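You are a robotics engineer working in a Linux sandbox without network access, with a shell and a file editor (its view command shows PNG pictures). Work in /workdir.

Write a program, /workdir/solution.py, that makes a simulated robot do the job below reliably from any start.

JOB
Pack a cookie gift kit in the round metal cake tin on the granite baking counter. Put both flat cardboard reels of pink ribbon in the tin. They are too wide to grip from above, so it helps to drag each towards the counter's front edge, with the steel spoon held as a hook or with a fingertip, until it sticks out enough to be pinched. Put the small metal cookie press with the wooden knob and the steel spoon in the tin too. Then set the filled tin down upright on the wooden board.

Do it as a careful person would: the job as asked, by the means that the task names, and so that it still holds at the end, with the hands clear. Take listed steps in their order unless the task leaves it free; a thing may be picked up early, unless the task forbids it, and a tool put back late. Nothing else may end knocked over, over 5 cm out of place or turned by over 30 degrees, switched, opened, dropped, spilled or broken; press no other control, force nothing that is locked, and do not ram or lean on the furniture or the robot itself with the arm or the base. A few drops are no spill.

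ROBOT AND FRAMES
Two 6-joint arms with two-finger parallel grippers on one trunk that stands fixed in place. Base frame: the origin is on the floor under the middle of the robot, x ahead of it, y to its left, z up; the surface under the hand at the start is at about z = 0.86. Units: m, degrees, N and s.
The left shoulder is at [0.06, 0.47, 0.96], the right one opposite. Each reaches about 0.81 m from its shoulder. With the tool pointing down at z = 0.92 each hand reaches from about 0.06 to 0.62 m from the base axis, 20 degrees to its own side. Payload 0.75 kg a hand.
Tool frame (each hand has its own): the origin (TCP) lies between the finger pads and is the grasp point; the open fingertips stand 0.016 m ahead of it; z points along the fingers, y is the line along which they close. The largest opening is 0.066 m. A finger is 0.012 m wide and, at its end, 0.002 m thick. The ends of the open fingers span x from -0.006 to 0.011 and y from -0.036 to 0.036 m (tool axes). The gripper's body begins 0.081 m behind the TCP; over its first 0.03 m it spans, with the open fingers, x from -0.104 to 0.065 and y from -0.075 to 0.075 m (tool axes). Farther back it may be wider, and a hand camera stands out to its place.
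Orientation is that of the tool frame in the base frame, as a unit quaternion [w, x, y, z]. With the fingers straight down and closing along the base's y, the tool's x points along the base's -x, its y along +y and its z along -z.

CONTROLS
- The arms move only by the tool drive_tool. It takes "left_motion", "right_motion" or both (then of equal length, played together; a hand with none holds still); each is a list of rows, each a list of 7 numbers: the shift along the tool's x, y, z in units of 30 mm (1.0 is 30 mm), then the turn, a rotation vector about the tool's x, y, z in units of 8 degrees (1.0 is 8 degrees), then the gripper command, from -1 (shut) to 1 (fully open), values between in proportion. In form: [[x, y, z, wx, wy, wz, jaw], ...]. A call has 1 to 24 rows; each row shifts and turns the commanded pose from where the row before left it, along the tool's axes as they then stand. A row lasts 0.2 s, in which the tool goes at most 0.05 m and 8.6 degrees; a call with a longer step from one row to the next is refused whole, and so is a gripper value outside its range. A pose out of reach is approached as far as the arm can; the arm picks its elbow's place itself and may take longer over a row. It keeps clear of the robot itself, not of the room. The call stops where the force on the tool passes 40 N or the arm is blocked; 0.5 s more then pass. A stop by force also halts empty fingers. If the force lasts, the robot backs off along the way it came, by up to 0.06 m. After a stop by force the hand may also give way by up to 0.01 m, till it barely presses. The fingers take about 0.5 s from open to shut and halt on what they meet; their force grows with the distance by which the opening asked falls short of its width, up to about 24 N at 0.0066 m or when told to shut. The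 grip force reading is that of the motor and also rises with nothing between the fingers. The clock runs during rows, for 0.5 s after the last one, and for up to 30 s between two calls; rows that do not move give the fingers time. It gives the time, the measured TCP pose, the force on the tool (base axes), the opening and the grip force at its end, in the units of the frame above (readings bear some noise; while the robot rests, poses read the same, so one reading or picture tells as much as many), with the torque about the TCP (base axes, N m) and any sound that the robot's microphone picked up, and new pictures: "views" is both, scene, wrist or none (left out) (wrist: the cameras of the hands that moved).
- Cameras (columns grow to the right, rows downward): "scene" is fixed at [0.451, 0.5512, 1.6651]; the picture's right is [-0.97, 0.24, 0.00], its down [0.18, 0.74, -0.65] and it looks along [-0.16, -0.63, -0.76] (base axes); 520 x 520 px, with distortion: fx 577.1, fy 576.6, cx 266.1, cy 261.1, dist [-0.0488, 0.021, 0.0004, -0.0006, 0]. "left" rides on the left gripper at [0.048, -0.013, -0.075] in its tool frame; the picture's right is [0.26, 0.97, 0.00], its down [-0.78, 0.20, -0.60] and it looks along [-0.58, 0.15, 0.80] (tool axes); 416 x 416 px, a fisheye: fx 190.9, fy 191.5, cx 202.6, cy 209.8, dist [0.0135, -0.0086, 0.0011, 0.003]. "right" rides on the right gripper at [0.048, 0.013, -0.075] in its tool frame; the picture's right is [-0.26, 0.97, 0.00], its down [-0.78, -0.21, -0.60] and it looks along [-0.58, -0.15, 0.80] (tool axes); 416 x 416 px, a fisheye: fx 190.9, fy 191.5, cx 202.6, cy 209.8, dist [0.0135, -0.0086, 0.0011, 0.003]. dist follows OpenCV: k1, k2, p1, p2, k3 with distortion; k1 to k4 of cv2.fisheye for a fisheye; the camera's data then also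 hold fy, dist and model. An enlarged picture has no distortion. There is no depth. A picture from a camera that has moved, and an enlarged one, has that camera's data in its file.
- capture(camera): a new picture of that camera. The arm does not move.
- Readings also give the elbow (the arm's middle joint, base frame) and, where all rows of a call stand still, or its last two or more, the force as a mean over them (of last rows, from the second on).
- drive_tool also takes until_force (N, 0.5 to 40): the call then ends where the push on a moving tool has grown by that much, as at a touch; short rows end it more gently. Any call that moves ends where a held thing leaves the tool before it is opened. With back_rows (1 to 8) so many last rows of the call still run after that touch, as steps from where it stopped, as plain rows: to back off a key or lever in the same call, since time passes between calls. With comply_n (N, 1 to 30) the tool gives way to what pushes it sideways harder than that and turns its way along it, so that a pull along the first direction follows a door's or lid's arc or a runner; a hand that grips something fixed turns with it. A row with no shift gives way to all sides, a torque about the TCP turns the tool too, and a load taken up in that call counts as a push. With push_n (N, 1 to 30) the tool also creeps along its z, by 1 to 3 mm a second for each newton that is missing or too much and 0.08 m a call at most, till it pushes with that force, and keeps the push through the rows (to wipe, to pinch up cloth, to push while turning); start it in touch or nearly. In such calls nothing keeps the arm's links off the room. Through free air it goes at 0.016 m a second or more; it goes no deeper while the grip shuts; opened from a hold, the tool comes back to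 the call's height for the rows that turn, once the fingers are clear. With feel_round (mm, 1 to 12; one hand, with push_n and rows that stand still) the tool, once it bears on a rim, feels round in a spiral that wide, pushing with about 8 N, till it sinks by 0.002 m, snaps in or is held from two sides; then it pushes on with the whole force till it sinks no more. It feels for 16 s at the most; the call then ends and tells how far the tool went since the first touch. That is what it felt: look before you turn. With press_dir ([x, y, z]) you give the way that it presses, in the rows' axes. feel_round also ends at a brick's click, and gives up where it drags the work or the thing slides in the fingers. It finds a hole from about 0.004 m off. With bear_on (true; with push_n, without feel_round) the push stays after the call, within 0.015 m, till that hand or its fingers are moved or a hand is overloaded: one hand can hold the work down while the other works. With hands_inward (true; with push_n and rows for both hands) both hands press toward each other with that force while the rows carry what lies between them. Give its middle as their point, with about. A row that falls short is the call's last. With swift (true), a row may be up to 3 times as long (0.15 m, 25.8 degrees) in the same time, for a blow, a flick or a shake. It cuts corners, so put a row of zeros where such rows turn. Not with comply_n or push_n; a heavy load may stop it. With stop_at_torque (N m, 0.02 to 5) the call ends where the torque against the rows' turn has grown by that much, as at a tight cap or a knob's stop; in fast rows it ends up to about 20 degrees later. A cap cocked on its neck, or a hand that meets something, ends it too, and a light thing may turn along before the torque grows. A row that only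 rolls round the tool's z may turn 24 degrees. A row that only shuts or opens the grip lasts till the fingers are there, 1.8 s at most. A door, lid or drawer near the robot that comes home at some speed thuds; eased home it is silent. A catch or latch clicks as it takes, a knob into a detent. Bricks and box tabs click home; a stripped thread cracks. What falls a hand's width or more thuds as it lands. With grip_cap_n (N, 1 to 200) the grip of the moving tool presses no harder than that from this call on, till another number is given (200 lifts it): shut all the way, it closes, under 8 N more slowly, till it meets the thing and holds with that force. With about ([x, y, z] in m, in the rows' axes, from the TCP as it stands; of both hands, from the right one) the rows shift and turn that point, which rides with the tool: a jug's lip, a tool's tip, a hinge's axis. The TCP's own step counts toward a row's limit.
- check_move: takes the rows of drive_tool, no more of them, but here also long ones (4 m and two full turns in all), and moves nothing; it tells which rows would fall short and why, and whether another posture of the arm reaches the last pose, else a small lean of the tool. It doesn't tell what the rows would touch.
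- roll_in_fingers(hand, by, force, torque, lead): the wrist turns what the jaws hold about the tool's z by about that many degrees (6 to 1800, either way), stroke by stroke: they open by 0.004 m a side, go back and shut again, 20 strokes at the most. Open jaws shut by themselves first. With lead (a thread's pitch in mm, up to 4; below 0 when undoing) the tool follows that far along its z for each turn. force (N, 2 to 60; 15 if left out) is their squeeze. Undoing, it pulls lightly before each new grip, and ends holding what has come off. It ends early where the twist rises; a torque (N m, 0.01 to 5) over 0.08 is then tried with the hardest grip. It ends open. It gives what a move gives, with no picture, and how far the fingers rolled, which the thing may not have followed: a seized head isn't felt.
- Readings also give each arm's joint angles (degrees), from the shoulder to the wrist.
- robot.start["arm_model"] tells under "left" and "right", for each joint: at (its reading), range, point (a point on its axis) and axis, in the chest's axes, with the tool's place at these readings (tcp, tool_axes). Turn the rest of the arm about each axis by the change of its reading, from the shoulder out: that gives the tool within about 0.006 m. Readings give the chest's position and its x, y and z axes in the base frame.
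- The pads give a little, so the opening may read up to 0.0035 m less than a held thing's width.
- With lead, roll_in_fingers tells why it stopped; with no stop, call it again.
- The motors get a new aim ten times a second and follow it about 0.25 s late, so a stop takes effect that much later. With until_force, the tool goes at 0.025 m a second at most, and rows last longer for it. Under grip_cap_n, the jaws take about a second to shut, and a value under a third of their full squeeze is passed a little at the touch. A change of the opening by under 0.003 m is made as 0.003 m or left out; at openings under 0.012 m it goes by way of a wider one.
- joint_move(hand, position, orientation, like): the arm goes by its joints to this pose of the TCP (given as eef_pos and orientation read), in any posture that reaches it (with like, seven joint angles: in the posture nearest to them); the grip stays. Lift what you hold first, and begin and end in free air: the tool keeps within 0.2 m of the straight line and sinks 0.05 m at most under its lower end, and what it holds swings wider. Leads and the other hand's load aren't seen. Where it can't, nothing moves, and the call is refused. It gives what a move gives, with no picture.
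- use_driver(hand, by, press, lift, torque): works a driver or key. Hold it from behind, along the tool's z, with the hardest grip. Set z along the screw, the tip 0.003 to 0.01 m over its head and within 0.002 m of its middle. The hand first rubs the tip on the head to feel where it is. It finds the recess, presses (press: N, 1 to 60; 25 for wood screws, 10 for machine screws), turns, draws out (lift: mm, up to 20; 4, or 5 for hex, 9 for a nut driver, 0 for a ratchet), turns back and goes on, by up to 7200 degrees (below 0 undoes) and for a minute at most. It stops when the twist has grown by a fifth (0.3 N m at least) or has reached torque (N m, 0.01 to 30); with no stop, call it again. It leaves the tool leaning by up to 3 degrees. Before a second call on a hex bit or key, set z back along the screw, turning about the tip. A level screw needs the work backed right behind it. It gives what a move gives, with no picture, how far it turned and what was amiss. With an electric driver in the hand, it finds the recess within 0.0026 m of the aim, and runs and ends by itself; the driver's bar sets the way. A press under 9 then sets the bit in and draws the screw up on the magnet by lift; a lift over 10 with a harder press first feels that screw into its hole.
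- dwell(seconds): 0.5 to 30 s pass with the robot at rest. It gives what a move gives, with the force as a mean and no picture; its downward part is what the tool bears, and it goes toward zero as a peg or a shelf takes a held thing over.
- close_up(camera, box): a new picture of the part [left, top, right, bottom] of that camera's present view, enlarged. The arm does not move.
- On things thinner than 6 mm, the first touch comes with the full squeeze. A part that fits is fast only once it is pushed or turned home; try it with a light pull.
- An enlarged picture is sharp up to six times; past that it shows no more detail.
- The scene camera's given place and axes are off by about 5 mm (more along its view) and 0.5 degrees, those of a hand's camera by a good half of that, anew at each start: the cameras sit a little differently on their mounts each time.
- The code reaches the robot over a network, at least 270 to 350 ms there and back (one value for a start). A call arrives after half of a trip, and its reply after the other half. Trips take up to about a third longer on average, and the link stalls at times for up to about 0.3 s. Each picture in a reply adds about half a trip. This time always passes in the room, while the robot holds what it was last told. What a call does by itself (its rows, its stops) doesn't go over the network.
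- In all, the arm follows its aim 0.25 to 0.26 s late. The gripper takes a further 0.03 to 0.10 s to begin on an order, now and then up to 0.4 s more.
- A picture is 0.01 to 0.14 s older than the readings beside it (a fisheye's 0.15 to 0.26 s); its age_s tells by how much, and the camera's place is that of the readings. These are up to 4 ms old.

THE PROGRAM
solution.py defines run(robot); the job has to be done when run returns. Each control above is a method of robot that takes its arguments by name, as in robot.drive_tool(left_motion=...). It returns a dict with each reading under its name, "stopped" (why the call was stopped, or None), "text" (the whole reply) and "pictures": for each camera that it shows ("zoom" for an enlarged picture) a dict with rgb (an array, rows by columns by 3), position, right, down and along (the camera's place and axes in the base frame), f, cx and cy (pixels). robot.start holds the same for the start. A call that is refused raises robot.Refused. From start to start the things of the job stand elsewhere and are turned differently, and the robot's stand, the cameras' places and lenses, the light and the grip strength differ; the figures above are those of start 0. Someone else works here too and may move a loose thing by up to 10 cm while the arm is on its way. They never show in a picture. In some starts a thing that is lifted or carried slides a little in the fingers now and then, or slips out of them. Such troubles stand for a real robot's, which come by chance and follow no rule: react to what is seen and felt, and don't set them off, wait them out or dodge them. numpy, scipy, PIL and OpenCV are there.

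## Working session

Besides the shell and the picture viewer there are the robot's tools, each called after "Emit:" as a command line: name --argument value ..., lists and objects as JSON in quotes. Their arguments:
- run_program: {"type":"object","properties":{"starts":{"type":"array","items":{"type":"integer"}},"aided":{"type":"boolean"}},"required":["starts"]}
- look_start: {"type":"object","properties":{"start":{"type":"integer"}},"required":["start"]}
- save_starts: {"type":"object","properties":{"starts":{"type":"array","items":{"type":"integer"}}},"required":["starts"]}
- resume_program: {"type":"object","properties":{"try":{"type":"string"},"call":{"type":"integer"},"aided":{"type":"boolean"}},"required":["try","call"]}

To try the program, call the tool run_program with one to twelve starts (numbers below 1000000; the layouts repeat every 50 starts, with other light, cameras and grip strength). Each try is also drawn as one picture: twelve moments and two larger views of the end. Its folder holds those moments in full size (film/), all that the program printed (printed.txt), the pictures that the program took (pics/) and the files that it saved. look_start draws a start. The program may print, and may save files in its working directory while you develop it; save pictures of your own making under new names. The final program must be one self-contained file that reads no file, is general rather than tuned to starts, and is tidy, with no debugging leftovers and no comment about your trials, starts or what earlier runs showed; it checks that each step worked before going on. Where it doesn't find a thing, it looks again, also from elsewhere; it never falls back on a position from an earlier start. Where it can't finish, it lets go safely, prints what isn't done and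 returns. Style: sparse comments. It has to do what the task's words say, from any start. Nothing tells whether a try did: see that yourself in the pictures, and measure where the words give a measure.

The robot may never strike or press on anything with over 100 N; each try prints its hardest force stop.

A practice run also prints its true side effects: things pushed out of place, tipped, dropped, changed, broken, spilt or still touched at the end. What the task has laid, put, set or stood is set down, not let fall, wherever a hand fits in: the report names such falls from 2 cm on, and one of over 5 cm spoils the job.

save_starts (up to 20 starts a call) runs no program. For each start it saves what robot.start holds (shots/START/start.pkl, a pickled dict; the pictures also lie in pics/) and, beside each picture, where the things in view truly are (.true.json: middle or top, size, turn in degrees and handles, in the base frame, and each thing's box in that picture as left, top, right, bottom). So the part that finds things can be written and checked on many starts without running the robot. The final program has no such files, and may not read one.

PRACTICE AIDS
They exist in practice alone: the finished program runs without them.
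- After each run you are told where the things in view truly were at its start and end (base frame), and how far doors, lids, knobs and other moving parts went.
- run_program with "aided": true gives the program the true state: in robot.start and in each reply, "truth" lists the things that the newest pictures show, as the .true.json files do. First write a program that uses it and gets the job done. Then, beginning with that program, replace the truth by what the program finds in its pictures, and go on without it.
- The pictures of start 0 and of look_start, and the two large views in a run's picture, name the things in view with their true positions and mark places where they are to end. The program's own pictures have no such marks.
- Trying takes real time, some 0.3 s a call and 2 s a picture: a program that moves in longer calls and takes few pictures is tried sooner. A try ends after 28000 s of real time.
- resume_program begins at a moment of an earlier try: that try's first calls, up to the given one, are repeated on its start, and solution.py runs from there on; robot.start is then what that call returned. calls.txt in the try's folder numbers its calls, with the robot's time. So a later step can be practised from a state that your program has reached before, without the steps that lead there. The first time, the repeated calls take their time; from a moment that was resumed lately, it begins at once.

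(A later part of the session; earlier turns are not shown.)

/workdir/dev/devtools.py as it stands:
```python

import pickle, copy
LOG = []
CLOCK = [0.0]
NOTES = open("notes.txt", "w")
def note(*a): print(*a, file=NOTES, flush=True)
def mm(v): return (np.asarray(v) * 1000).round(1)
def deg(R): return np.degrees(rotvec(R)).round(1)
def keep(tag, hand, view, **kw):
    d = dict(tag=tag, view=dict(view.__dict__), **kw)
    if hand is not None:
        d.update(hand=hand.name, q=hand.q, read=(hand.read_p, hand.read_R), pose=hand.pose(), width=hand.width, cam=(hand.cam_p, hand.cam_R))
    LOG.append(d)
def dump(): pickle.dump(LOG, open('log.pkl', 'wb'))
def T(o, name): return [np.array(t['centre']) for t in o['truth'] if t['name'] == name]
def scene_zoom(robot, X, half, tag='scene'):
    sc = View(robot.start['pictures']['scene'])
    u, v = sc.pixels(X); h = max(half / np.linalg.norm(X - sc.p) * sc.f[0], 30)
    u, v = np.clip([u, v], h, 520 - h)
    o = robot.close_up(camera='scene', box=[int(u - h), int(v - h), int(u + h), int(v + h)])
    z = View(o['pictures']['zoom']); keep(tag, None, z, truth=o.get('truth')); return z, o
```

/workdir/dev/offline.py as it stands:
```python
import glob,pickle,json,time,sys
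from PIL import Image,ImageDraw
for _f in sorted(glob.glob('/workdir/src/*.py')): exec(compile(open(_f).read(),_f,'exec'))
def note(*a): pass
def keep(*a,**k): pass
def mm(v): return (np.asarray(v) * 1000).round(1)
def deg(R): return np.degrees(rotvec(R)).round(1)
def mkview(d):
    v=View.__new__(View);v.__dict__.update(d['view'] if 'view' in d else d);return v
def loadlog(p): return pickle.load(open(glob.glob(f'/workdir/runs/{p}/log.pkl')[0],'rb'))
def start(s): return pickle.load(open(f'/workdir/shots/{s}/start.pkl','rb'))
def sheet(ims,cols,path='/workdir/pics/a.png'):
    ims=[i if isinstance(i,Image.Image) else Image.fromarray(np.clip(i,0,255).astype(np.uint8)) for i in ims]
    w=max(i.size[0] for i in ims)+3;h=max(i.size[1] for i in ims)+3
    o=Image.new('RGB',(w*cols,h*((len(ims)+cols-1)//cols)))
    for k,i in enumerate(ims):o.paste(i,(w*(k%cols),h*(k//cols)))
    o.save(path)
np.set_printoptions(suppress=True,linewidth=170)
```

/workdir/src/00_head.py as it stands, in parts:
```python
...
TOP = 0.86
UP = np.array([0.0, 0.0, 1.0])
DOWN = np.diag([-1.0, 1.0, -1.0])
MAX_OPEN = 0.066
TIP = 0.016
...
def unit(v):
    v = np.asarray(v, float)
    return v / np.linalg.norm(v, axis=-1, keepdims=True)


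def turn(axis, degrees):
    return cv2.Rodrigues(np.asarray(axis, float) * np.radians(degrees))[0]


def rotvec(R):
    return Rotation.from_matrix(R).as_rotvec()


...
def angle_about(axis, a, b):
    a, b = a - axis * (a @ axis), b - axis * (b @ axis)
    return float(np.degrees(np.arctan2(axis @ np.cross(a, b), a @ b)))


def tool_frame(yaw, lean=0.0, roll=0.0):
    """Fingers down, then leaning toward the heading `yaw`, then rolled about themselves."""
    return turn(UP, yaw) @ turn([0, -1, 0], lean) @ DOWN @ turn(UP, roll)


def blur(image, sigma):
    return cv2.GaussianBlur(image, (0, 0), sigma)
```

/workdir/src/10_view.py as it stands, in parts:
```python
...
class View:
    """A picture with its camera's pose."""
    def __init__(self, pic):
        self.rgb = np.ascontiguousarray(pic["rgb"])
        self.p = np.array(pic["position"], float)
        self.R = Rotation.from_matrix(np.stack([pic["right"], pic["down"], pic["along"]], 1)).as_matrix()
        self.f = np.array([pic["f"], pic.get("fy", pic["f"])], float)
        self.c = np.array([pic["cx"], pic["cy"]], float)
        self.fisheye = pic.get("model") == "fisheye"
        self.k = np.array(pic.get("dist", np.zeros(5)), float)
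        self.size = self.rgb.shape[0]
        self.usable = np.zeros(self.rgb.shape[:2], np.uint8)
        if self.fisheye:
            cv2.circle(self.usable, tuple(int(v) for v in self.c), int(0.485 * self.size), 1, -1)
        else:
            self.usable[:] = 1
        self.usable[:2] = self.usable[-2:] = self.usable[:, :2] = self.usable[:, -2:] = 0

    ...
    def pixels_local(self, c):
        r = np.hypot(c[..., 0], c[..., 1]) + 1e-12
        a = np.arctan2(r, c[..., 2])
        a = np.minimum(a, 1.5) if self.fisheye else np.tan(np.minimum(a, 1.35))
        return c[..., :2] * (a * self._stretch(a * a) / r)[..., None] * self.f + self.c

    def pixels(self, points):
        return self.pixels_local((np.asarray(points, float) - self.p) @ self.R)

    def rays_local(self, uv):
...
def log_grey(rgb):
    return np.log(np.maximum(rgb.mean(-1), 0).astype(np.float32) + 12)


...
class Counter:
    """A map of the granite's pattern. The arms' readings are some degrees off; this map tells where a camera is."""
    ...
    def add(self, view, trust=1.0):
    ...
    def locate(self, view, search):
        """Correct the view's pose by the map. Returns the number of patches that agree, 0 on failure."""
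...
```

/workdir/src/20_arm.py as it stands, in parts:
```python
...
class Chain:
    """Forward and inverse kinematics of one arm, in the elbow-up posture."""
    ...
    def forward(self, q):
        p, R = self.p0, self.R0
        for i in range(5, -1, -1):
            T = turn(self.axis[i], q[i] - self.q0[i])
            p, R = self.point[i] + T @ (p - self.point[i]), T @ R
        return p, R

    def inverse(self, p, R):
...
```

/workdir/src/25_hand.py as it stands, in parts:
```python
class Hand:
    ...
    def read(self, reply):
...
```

View /workdir/pics/a.png

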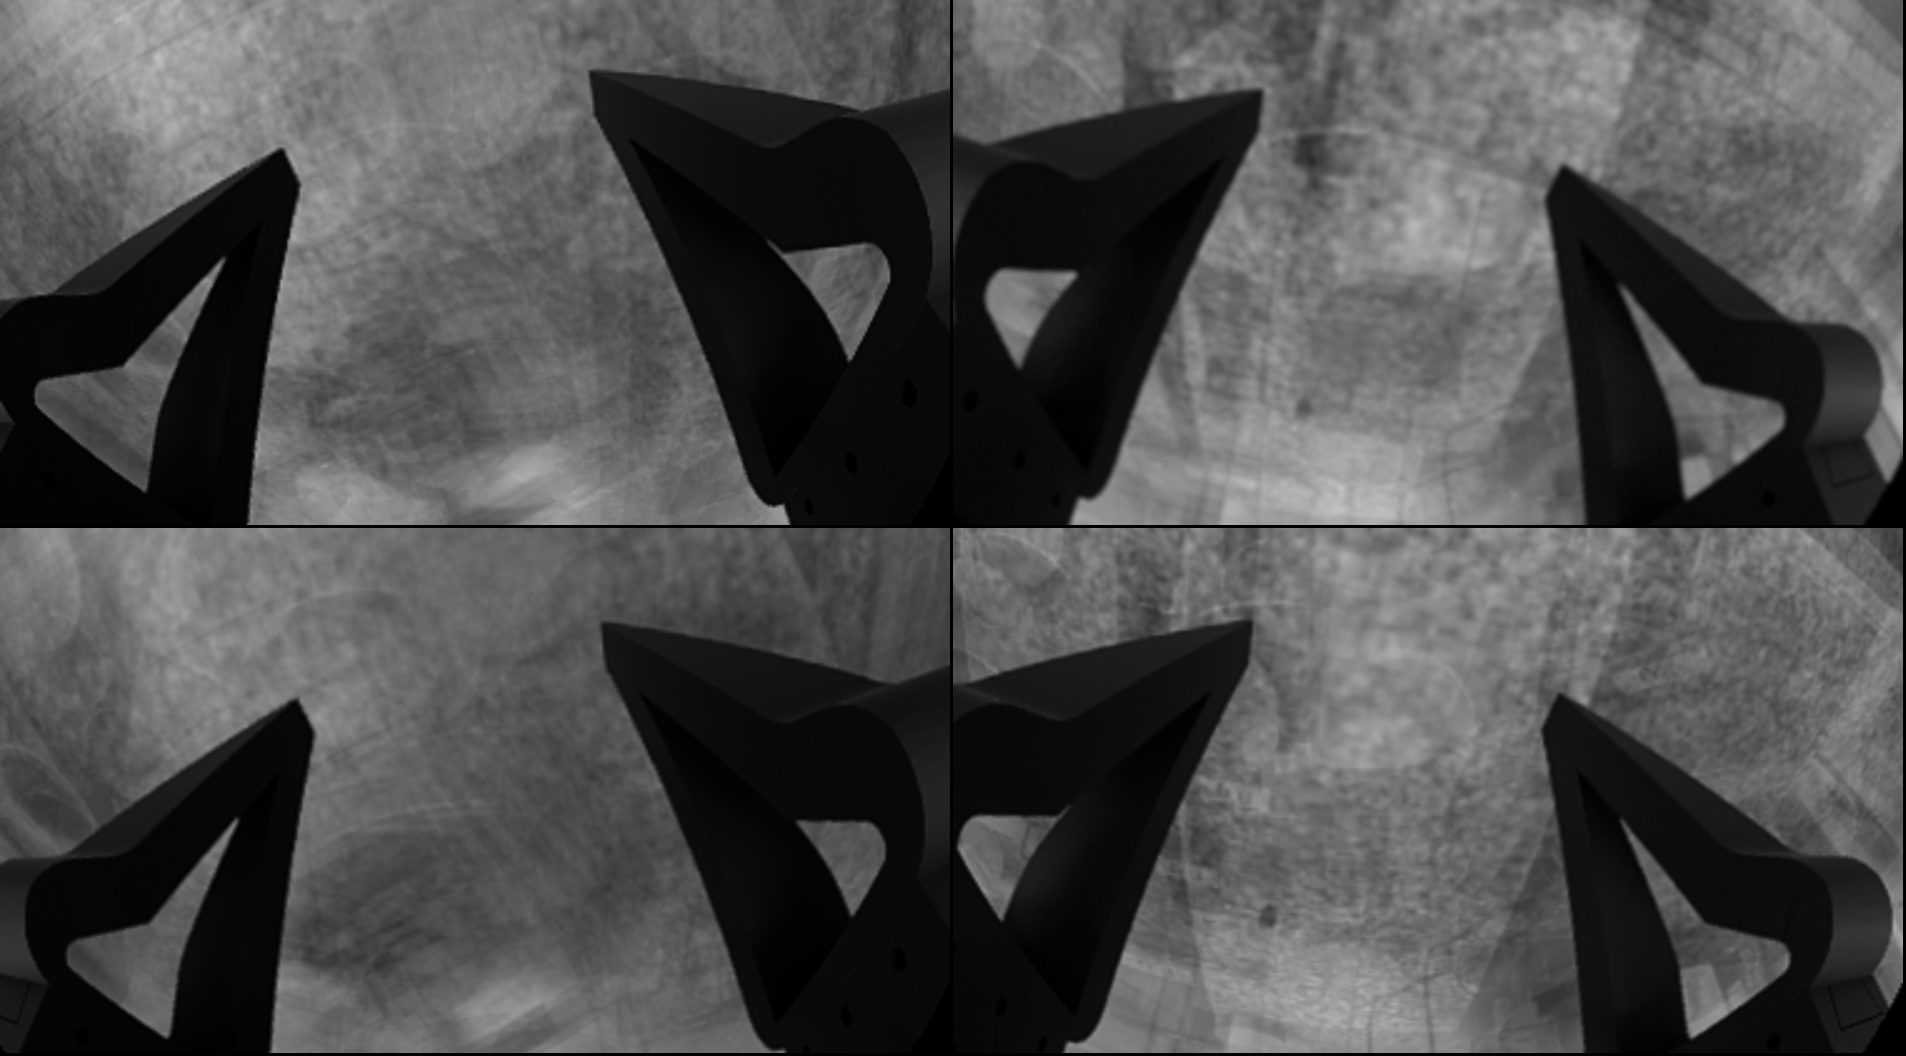

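```bash
cd /workdir; cat > dev/fitfinger.py <<'E'
exec(open('/workdir/dev/offline.py').read())
items=[]
for s in range(40):
    d=start(s)
    for h,side in(('right',-1),('left',1)):
        v=View(d['pictures'][h]);w,x,y,z=d[h+'_orientation'];R=Rotation.from_quat([x,y,z,w]).as_matrix()
        items.append(dict(s=s,side=side,v=v,R=R.T@v.R,p=R.T@(v.p-d[h+'_eef_pos']),g=blur(log_grey(v.rgb),0.7)))
for side in(-1,1):
    I=[i for i in items if i['side']==side]
    Rm=Rotation.from_matrix([i['R'] for i in I]).mean().as_matrix();pm=np.mean([i['p'] for i in I],0)
    print(side,pm,np.std([i['p'] for i in I],0),Rm,np.std([deg(i['R']@Rm.T) for i in I],0))
    for i in I:i['R']=Rm;i['p']=pm;i['o']=np.zeros(3)
def segs(m):
    At=np.array([m[0],m[1],m[2]]);Ab=np.array([m[3],m[4],-0.04]);Bt=np.array([m[5],m[1],m[2]]);Bo=np.array([m[6],m[7],m[2]]);Bm=np.array([m[8],m[9],-0.01])
    return [(Ab,At,14),(At,Bt,8),(Bo,Bm,12)]
def samples(m,it,o):
    U=[];N=[]
    for sg in(-1,1):
        for a,b,n in segs(m):
            t=((np.arange(n)+0.8)/(n+0.6))[:,None];P=(a+t*(b-a))*[1,sg,1];d=(b-a)*[1,sg,1]
            u=it['v'].pixels_local((P-it['p']-o)@it['R']);e=unit(it['v'].pixels_local((P+0.01*d-it['p']-o)@it['R'])-u)
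            U.append(u);N.append(np.c_[e[:,1],-e[:,0]]*-sg*-1)
    return np.vstack(U),np.vstack(N)
def rd(g,u): return map_coordinates(g,u.reshape(-1,2)[:,::-1].T,order=1).reshape(u.shape[:-1])
def score(m,it,o,w=1.5):
    u,n=samples(m,it,o);return np.tanh(2*(rd(it['g'],u+w*n)-rd(it['g'],u-w*n))).mean()
m=np.array([-0.005,0.034,0.016,-0.021,0.040,0.005,0.005,0.036,0.012,0.048])
print([round(score(m,it,np.zeros(3),6),2) for it in items[:10]])
for rnd in range(5):
    for it in items:
        o=it['o']
        if rnd<3:
            g=np.arange(-8,8.1,2)*1e-3;C=np.array(list(itertools.product(g,g,g)))
            o=C[np.argmax([score(m,it,c,2.5) for c in C])]
        it['o']=minimize(lambda o:-score(m,it,o/1e3),o*1e3,method='Nelder-Mead',options=dict(xatol=0.05,fatol=1e-3,initial_simplex=o*1e3+np.r_[np.zeros((1,3)),np.eye(3)])).x/1e3
        u,n=samples(m,it,it['o']);ts=np.arange(-4,4.01,0.25);lin=np.exp(it['g'])
        pr=rd(lin,u[:,None]+n[:,None]*(ts[None,:,None]+0.5))-rd(lin,u[:,None]+n[:,None]*(ts[None,:,None]-0.5))
        inner=rd(it['g'],u[:,None]+n[:,None]*(ts[None,:,None]-2))
        k=(pr/np.exp(inner)).argmax(1);it['e']=u+n*ts[k][:,None];it['w']=(rd(it['g'],it['e']+1.5*n)-rd(it['g'],it['e']-1.5*n))>0.4
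    def f(x):
        mm_=x[:10]/1e3;O=x[10:].reshape(-1,3)/1e3;r=[]
        for it,o in zip(items,O):
            u,n=samples(mm_,it,o);r.append(((u-it['e'])*n).sum(1)*it['w'])
        return np.r_[np.concatenate(r),O.ravel()/0.006,O.mean(0)/0.0001]
    from scipy.sparse import lil_matrix
    nr=68*80;S=lil_matrix((nr+240+3,250));S[:nr,:10]=1
    for k in range(80):S[68*k:68*k+68,10+3*k:13+3*k]=1
    for k in range(240):S[nr+k,10+k]=1
    def f2(x): return f(x)[:-3]
    x=least_squares(f2,np.r_[m*1e3,np.concatenate([i['o'] for i in items])*1e3],jac_sparsity=S[:-3],loss='soft_l1',f_scale=0.5,max_nfev=25).x
    m=x[:10]/1e3;O=x[10:].reshape(-1,3)/1e3
    for it,o in zip(items,O):it['o']=o
    print(rnd,(m*1e3).round(2),'mean',mm(O[::2].mean(0)),mm(O[1::2].mean(0)),'std',mm(O.std(0)),'res',np.median(np.abs(f2(x)[:nr])).round(2),'score',np.percentile([score(m,it,it['o']) for it in items],[0,10,50]).round(2))
for it in items:
    if it['s'] in(8,18):print(it['s'],it['side'],mm(it['o']))
ims=[]
for it in items[:4]:
    im=Image.fromarray(it['v'].rgb[120:330,20:400]).resize((950,525),Image.BICUBIC);d=ImageDraw.Draw(im)
    for u in samples(m,it,it['o'])[0]:x,y=(u-[20,120]+0.5)*2.5;d.ellipse([x-1.5,y-1.5,x+1.5,y+1.5],fill='red')
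    ims.append(im)
sheet(ims,2)
E
time python3 dev/fitfinger.py
```

```text
-1 [ 0.04830051  0.01280568 -0.07540073] [0.00119334 0.00121666 0.00020724] [[-0.25610265 -0.77559993 -0.57693689]
 [ 0.9666495  -0.2052308  -0.15319614]
 [ 0.0004137  -0.5969297   0.80229344]] [0.0790174  0.08306624 0.07241374]
1 [ 0.04826944 -0.01279878 -0.07416582] [0.0001874  0.00018318 0.00017606] [[ 0.25591712 -0.77554599 -0.57709171]
 [ 0.96669871  0.20519158  0.15293798]
 [-0.00019608 -0.59701326  0.80223135]] [0.07399324 0.07745967 0.05894913]
[np.float32(0.91), np.float32(0.9), np.float32(0.81), np.float32(0.69), np.float32(0.83), np.float32(0.96), np.float32(0.94), np.float32(0.94), np.float32(0.79), np.float32(0.91)]
0 [  3.48  29.78   6.88 -13.23  34.33  10.62  10.88  35.54  15.34  40.22] mean [-0.5 -0.7  0.9] [ 0.5  1.5 -1. ] std [2.4 1.9 3.1] res 0.23 score [0.66 0.75 0.87]
1 [  3.72  29.64   6.7  -13.01  34.17  10.53  10.43  37.3   15.17  40.72] mean [-0.5 -0.8  1.2] [ 0.4  1.5 -0.9] std [2.4 1.9 3.1] res 0.26 score [0.67 0.76 0.87]
2 [  3.89  29.54   6.38 -12.7   34.03   9.31  10.26  38.17  15.27  40.35] mean [-0.4 -0.8  1.2] [ 0.4  1.6 -1. ] std [2.4 1.9 3.1] res 0.26 score [0.69 0.75 0.87]
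3 [  3.95  29.48   6.27 -12.62  33.98   8.82  10.04  38.86  15.32  40.21] mean [-0.5 -0.9  1.3] [ 0.4  1.6 -0.9] std [2.4 2.  3.1] res 0.26 score [0.67 0.75 0.87]
4 [  3.92  29.5    6.35 -12.68  34.     8.42   9.99  38.89  15.35  40.12] mean [-0.5 -0.9  1.3] [ 0.3  1.6 -0.9] std [2.4 2.  3.1] res 0.27 score [0.68 0.75 0.87]
8 -1 [ 0.5 -0.3  5.6]
8 1 [-0.2  3.   1.6]
18 -1 [-5.   1.1  2.1]
18 1 [-0.3  2.   0. ]
real	2m10.555s
user	2m6.493s
sys	0m0.304s
```

```bash
cd /workdir; python3 - <<'E'
s=open('dev/fitfinger.py').read()
s=s.replace("At=np.array([m[0],m[1],m[2]])","m=m.copy();m[2]=0.016;m[7]=m[1]+0.002;m[6]=m[5];At=np.array([m[0],m[1],m[2]])")
s=s.replace("m=np.array([-0.005,0.034,0.016,-0.021,0.040,0.005,0.005,0.036,0.012,0.048])","m=np.array([-0.0016,0.033,0.016,-0.019,0.038,0.006,0.006,0.035,0.013,0.045])")
s=s.replace("if rnd<3:","if rnd<1:").replace("range(5)","range(4)")
s=s.replace("Bm=np.array([m[8],m[9],-0.01])","Bm=np.array([m[8],m[9],-0.005])")
open('dev/fitfinger.py','w').write(s)
E
time python3 dev/fitfinger.py | tail -8
```

```text
0 [ -1.28  32.97  16.   -21.14  38.33   8.08   6.    35.    11.67  48.05] mean [-0.6  0.6  1.2] [ 0.5  0.3 -0.7] std [2.6 1.7 3.4] res 0.23 score [0.73 0.78 0.87]
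1 [ -1.17  32.88  16.   -21.11  38.29   8.19   6.    35.    12.    46.84] mean [-0.6  0.5  1.4] [ 0.5  0.3 -0.5] std [2.6 1.7 3.4] res 0.23 score [0.72 0.77 0.87]
2 [ -1.12  32.85  16.   -21.08  38.27   8.24   6.    35.    11.84  47.53] mean [-0.6  0.5  1.5] [ 0.5  0.3 -0.4] std [2.6 1.7 3.4] res 0.24 score [0.72 0.78 0.87]
3 [ -1.14  32.89  16.   -21.1   38.3    8.23   6.    35.    12.    46.94] mean [-0.6  0.5  1.4] [ 0.5  0.3 -0.5] std [2.6 1.7 3.4] res 0.24 score [0.73 0.77 0.87]
8 -1 [-0.   1.2  3.5]
8 1 [-0.2  1.9  2. ]
18 -1 [-5.5  2.6  2.5]
18 1 [-0.1  0.8  0.7]
real	1m3.392s
user	1m1.999s
sys	0m0.329s
```

View /workdir/pics/a.png

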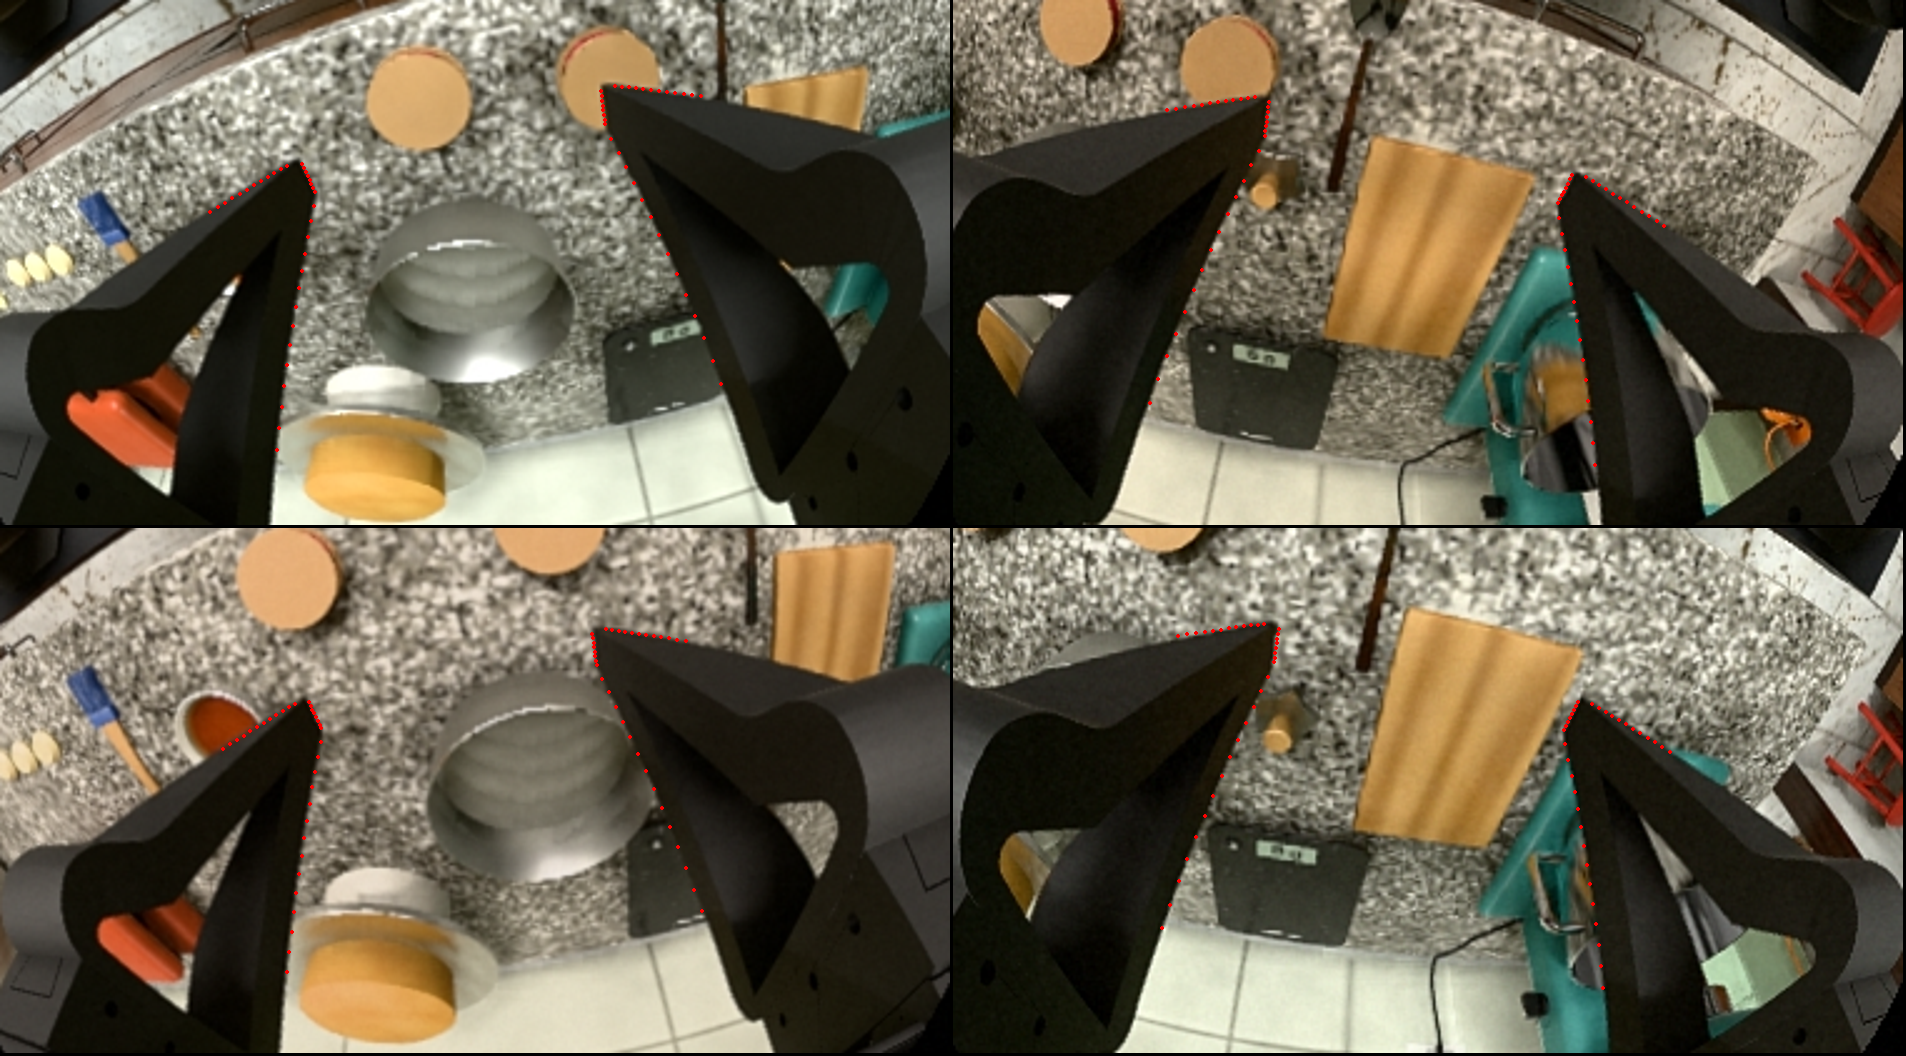

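```bash
cd /workdir; cat > src/25_hand.py <<'E'


def finger_corners(width, side):
    """The corners of one finger's sections from the tip backward, in tool axes: (section, corner, xyz)."""
    sections = [(TIP, -0.0012, 0.0082, 0.0, 0.002), (-0.005, -0.009, 0.014, 0.002, 0.014),
                (-0.045, -0.023, 0.026, 0.006, 0.027), (-0.058, -0.027, 0.031, 0.007, 0.029),
                (-0.081, -0.018, 0.024, 0.008, 0.030)]
    return np.array([[(x, side * (width / 2 + y), z) for x, y in ((x0, y0), (x1, y0), (x1, y1), (x0, y1))]
                     for z, x0, x1, y0, y1 in sections])


class Hand:
    """One arm. Poses passed in and out are true ones, in the frame of the counter's map."""
    # How far each joint trails its command while it turns up or down (degrees).
    TRAIL = np.array([[0.12, 0.68, 0.38, 0.15, 0.05, 0.2], [-0.08, -1.25, -0.42, -0.15, -0.25, -0.1]])
    # The outline of an open finger as its camera sees it.
    OUTLINE = [((-0.0211, 0.0383, -0.04), (-0.0011, 0.0329, TIP), 14), ((-0.0011, 0.0329, TIP), (0.0082, 0.0329, TIP), 8),
               ((0.0082, 0.0349, TIP), (0.012, 0.0469, -0.005), 12)]

    def __init__(self, robot, name, counter):
        start = robot.start
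        self.robot, self.name, self.counter = robot, name, counter
        self.side = 1 if name == "left" else -1
        self.chain = Chain(start["arm_model"][name], np.array(start["chest position"]), start["chest axes"])
        self.read(start)
        self.aim_p, self.aim_R = self.read_p, self.read_R
        self.jaw = 1.0
        self.rising, self.trim = np.ones(6, bool), np.zeros(6)
        self.stopped = None
        view = View(start["pictures"][name])
        self.cam_p = np.array([0.0483, -0.0128 * self.side, -0.075])
        self.cam_R = self.read_R.T @ view.R
        self.fixes = []
        self.offsets = np.zeros(9)
        self.rest_p, self.rest_R = np.zeros(3), np.eye(3)
        self.open_views = [view]
        self.calibrate()

    def read(self, reply):
        w, x, y, z = reply[self.name + "_orientation"]
        self.read_p = np.array(reply[self.name + "_eef_pos"], float)
        self.read_R = Rotation.from_quat([x, y, z, w]).as_matrix()
        self.q = np.array(reply[self.name + "_joint angles"], float)[Chain.JOINTS]
        self.width = reply[self.name + "_grip_width"]
        self.squeeze = reply[self.name + "_gripper_force"]
        self.force = np.array(reply[self.name + "_force"], float)

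    def calibrate(self):
        """Find where the camera sits on the hand, from the outline of the open fingers."""
        view = self.open_views[0]
        grey = blur(log_grey(np.mean([v.rgb for v in self.open_views], 0)), 0.7)
        points, along, sides = [], [], []
        for side, (a, b, n) in itertools.product((-1, 1), self.OUTLINE):
            a, b = np.multiply(a, [1, side, 1]), np.multiply(b, [1, side, 1])
            points += [a + (b - a) * (k + 0.8) / (n + 0.6) for k in range(n)]
            along += [0.01 * (b - a)] * n
            sides += [side] * n
        points, along, sides = np.array(points), np.array(along), np.array(sides)

        def contrast(cam, gap):
            c = points - cam[..., None, :]
            uv = view.pixels_local(c @ self.cam_R)
            e = unit(view.pixels_local((c + along) @ self.cam_R) - uv)
            out = gap * sides[:, None] * np.stack([e[..., 1], -e[..., 0]], -1)
            a, b = (map_coordinates(grey, np.moveaxis(u[..., ::-1], -1, 0), order=1) for u in (uv + out, uv - out))
            return np.tanh(2 * (a - b)).mean(-1) + 0.3 * (a - b).mean(-1)

        steps = np.arange(-10, 10.1, 1.25) * 1e-3
        tries = [0.0483, -0.0128 * self.side, -0.075] + np.array(list(itertools.product(steps, steps, steps)))
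        best = tries[contrast(tries, 2.0).argmax()] * 1e3
        self.cam_p = 1e-3 * minimize(lambda c: -contrast(c * 1e-3, 1.2), best, method="Nelder-Mead", options={
            "xatol": 0.05, "fatol": 1e-3, "initial_simplex": best + np.vstack([np.zeros(3), np.eye(3)])}).x
        note(self.name, "camera", mm(self.cam_p), contrast(self.cam_p, 1.2))  #DEV
        if self.fixes:
            self._learn()

    def _error(self, q, offsets):
        p0, R0 = self.chain.forward(q)
        p1, R1 = self.chain.forward(q + offsets[:6])
        return p1 - p0 + offsets[6:], R1 @ R0.T

    def pose(self):
        dp, dR = self._error(self.q, self.offsets)
        return self.read_p + dp + self.rest_p, self.rest_R @ dR @ self.read_R

    def as_read(self, p, R):
        q = self.chain.inverse(p, R)
        dp, dR = self._error(self.q if q is None else q - self.offsets[:6], self.offsets)
        return p - dp - self.rest_p, dR.T @ self.rest_R.T @ R

    def _learn(self):
        """Fit joint offsets to the camera poses found so far, and keep what is left over at the last one."""
        prior = np.array([2.0] * 6 + [0.008] * 3)
        scale = np.array([0.0015] * 3 + [0.008] * 3)
        A, b = [np.diag(1 / prior)], [np.zeros(9)]
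        for q, read_p, read_R, cam_p, cam_R in self.fixes[-24:]:
            R = cam_R @ self.cam_R.T
            p = cam_p - R @ self.cam_p
            dp, dR = self._error(q, self.offsets)
            J = np.zeros((6, 9))
            for i, e in enumerate(np.eye(9) * prior * 0.01):
                dp1, dR1 = self._error(q, self.offsets + e)
                J[:, i] = np.r_[dp1 - dp, cv2.Rodrigues(dR1 @ dR.T)[0].ravel()] / e[i]
            A.append(J / scale[:, None])
            b.append((np.r_[p - read_p - dp, rotvec(R @ (dR @ read_R).T)] + J @ self.offsets) / scale)
        self.offsets = np.linalg.lstsq(np.vstack(A), np.concatenate(b), rcond=None)[0]
        dp, dR = self._error(q, self.offsets)
        self.rest_p, self.rest_R = p - read_p - dp, R @ (dR @ read_R).T

    def _hide_fingers(self, view, cam_R):
        for side in (-1, 1):
            corners = finger_corners(self.width, side)
            for a, b in zip(corners, corners[1:]):
                for t in (0, 0.25, 0.5, 0.75):
                    piece = np.vstack([a + t * (b - a), a + (t + 0.25) * (b - a)])
                    uv = view.pixels_local((piece - self.cam_p) @ cam_R)
                    cv2.fillConvexPoly(view.usable, cv2.convexHull(np.clip(uv, -5e3, 5e3).astype(np.int32)), 0)
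        view.usable = cv2.erode(view.usable, np.ones((5, 5)))

    def look(self):
        """A picture from the hand at rest; where it shows enough granite, it also corrects the hand's pose."""
        reply = self.drive([[0.0] * 6 + [self.jaw]] * 2, views="wrist")
        view = View(reply["pictures"].get(self.name) or self.robot.capture(camera=self.name)["pictures"][self.name])
        p, R = self.pose()
        before = p, R  #DEV
        view.p, view.R = p + R @ self.cam_p, R @ self.cam_R
        self._hide_fingers(view, self.cam_R)
        view.located = self.counter.locate(view, 14 if len(self.fixes) > 1 else 40) or self.counter.locate(view, 55)
        if view.located:
            self.fixes.append((self.q, self.read_p, self.read_R, view.p, view.R))
            self._learn()
        p, R = self.pose()  #DEV
        note(self.name, "look", len(LOG), view.located, "pos", p.round(4), "surprise", mm(p - before[0]), deg(R @ before[1].T), "hidden", mm(p - self.read_p), deg(R @ self.read_R.T))  #DEV
        keep("look", self, view, truth=reply.get("truth"))  #DEV
        return view

    def zoom(self, view, point, radius):
        """An enlarged part of the picture just taken."""
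        half = np.clip(radius / np.linalg.norm(point - view.p) * view.f[0] * 1.1, view.size / 12, view.size / 3)
        u, v = np.clip(view.pixels(point), half, view.size - half)
        reply = self.robot.close_up(camera=self.name, box=[int(u - half), int(v - half), int(u + half), int(v + half)])
        near = View(reply["pictures"]["zoom"])
        near.p, near.R, near.located = view.p, view.R, view.located
        uv = view.pixels_local(near.rays_local(np.stack(np.meshgrid(*[np.arange(near.size)] * 2), -1))).astype(np.float32)
        near.usable &= cv2.remap(view.usable, uv[..., 0], uv[..., 1], cv2.INTER_NEAREST)
        near.balance = view.balance
        keep("zoom", self, near)  #DEV
        return near

    def drive(self, rows, **options):
        for i in range(0, len(rows), 24):
            reply = self.robot.drive_tool(**{self.name + "_motion": rows[i:i + 24]}, **options)
            self.read(reply)
            self.stopped = reply["stopped"]
            if self.stopped:
                note(self.name, "STOPPED", self.stopped, self.force, self.width)  #DEV
                self.aim_p, self.aim_R = self.read_p, self.read_R
                break
        return reply

    def between(self, start, end, step):
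        """Poses along a straight line, rolling the way round that the last joint allows."""
        (p0, R0), (p1, R1) = start, end
        swing = np.cross(R0[:, 2], R1[:, 2])
        size = np.degrees(np.arctan2(np.linalg.norm(swing), R0[:, 2] @ R1[:, 2]))
        axis = unit(swing + 1e-12)
        roll = angle_about(R1[:, 2], turn(axis, size) @ R0[:, 0], R1[:, 0])

        def poses(n):
            return [(p0 + t * (p1 - p0), turn(axis, t * size) @ R0 @ turn(UP, t * roll)) for t in np.arange(1, n + 1) / n]

        if abs(roll) > 20:
            joints = [self.chain.inverse(*pose) for pose in [start] + poses(8)]
            if np.abs(np.diff([q[5] for q in joints if q is not None])).max(initial=0) > 180:
                roll -= np.sign(roll) * 360
        return poses(int(np.ceil(max(np.linalg.norm(p1 - p0) / step, np.hypot(size, roll) / min(7.0, 300 * step), 1))))

    def _trail(self):
        return np.where(self.rising, *self.TRAIL)

    def follow(self, poses, step=0.03, **options):
        """Drive through the poses, leading each joint by its friction. False if the move was stopped."""
        rows, here, held = [], (self.read_p, self.read_R), self.q
        for pose in poses:
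            there = self.as_read(np.asarray(pose[0], float), pose[1])
            for p, R in self.between(here, there, step):
                q = self.chain.inverse(p, R)
                if q is not None:
                    moving = np.abs(q - held) > 0.08
                    self.rising, held = np.where(moving, q > held, self.rising), np.where(moving, q, held)
                    p, R = self.chain.forward(q + self._trail() + self.trim)
                spin = rotvec(self.aim_R.T @ R)
                n = int(np.ceil(max(np.linalg.norm(p - self.aim_p) / 0.048, np.degrees(np.linalg.norm(spin)) / 8.4, 1)))
                shift = (p - self.aim_p) / n
                for _ in range(n):
                    rows.append([float(v) for v in (*self.aim_R.T @ shift / 0.03, *np.degrees(spin) / n / 8, self.jaw)])
                    self.aim_p, self.aim_R = self.aim_p + shift, self.aim_R @ cv2.Rodrigues(spin / n)[0]
            here = there
        self.drive(rows, **options)
        note(self.name, "move", np.round(poses[-1][0], 4), "err", mm(self.pose()[0] - poses[-1][0]), deg(self.pose()[1] @ poses[-1][1].T), "F", self.force, "w", self.width, self.squeeze)  #DEV
        return not self.stopped

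    def feel_sag(self):
        """In free air: take what the joints now trail beyond their friction as the sag to make up for."""
        aim = self.chain.inverse(self.aim_p, self.aim_R)
        if aim is not None:
            self.trim = np.clip(aim - self.q - self._trail(), -5, 5)

    def reach(self, p, R, step=0.02, within=0.0015, tries=4):
        """Go to a pose in free air, and work off what is left."""
        for _ in range(tries):
            if not self.follow([(p, R)], step):
                return False
            self.feel_sag()
            now_p, now_R = self.pose()
            if np.linalg.norm(now_p - p) < within and np.linalg.norm(rotvec(now_R @ R.T)) < 12 * within:
                break
        return True

    def set_jaws(self, opening, rows=1, **options):
        self.jaw = float(np.clip(2 * opening / MAX_OPEN - 1, -1, 1))
        self.drive([[0.0] * 6 + [self.jaw]] * rows, **options)
        note(self.name, "jaws", opening, "w", self.width, self.squeeze, "pos", self.pose()[0].round(4), "F", self.force)  #DEV
E
python3 - <<'E'
s=open('src/10_view.py').read()
s=s.replace("""        self.size = self.rgb.shape[0]
""","""        self.size = self.rgb.shape[0]
        self.balance = np.ones(3, np.float32)
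        self.located = 0
""")
open('src/10_view.py','w').write(s)
E
cat > dev/e4.py <<'E'

def run(robot):
    try: go(robot)
    finally: dump()
def go(robot):
    st=robot.start
    C=Counter();R=Hand(robot,'right',C);L=Hand(robot,'left',C)
    keep('start',None,View(st['pictures']['scene']),truth=st.get('truth'))
    for h in (R,L): h.follow([(np.array([0.10,0.27*h.side,1.12]),DOWN)],0.04)
    for y in (-0.22,0.12):
        z,_=scene_zoom(robot,np.array([0.41,y,TOP]),0.27,'map');C.add(z)
    for h,ys in ((R,((0.38,-0.28,0),(0.38,-0.10,0),(0.46,-0.14,10))),(L,((0.38,0.06,0),(0.33,0.17,0)))):
        for x,y,lean in ys:
            h.follow([(np.array([x,y,1.08]),tool_frame(0,lean))],0.04);v=h.look();h.open_views.append(v)
            if v.located: C.add(v)
        h.calibrate()
        if h is R:
            t=T(st,'round cake tin')[0]
            h.follow([(t+[-0.02,0,0.15],tool_frame(0,15))],0.04);v=h.look();h.zoom(v,t,0.12)
            t=T(st,'ribbon reel')[0]
            h.follow([(t+[0.035,0,0.12],DOWN)],0.04);v=h.look();h.zoom(v,t,0.08)
        else:
            t=T(st,'table spoon')[0]
            h.follow([(t+[0.03,0,0.14],DOWN)],0.04);v=h.look();h.zoom(v,t,0.12)
            t=T(st,'star cookie press')[0]
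            h.follow([(t+[-0.02,0.03,0.12],tool_frame(-50,25))],0.04);v=h.look();h.zoom(v,t,0.05)
        h.follow([(np.array([0.3,0.15*h.side,1.1]),DOWN),(np.array([0.10,0.27*h.side,1.12]),DOWN)],0.04)
E
cat src/00_head.py dev/devtools.py src/10_view.py src/20_arm.py src/25_hand.py dev/e4.py > solution.py
```

```text
(no output)
```

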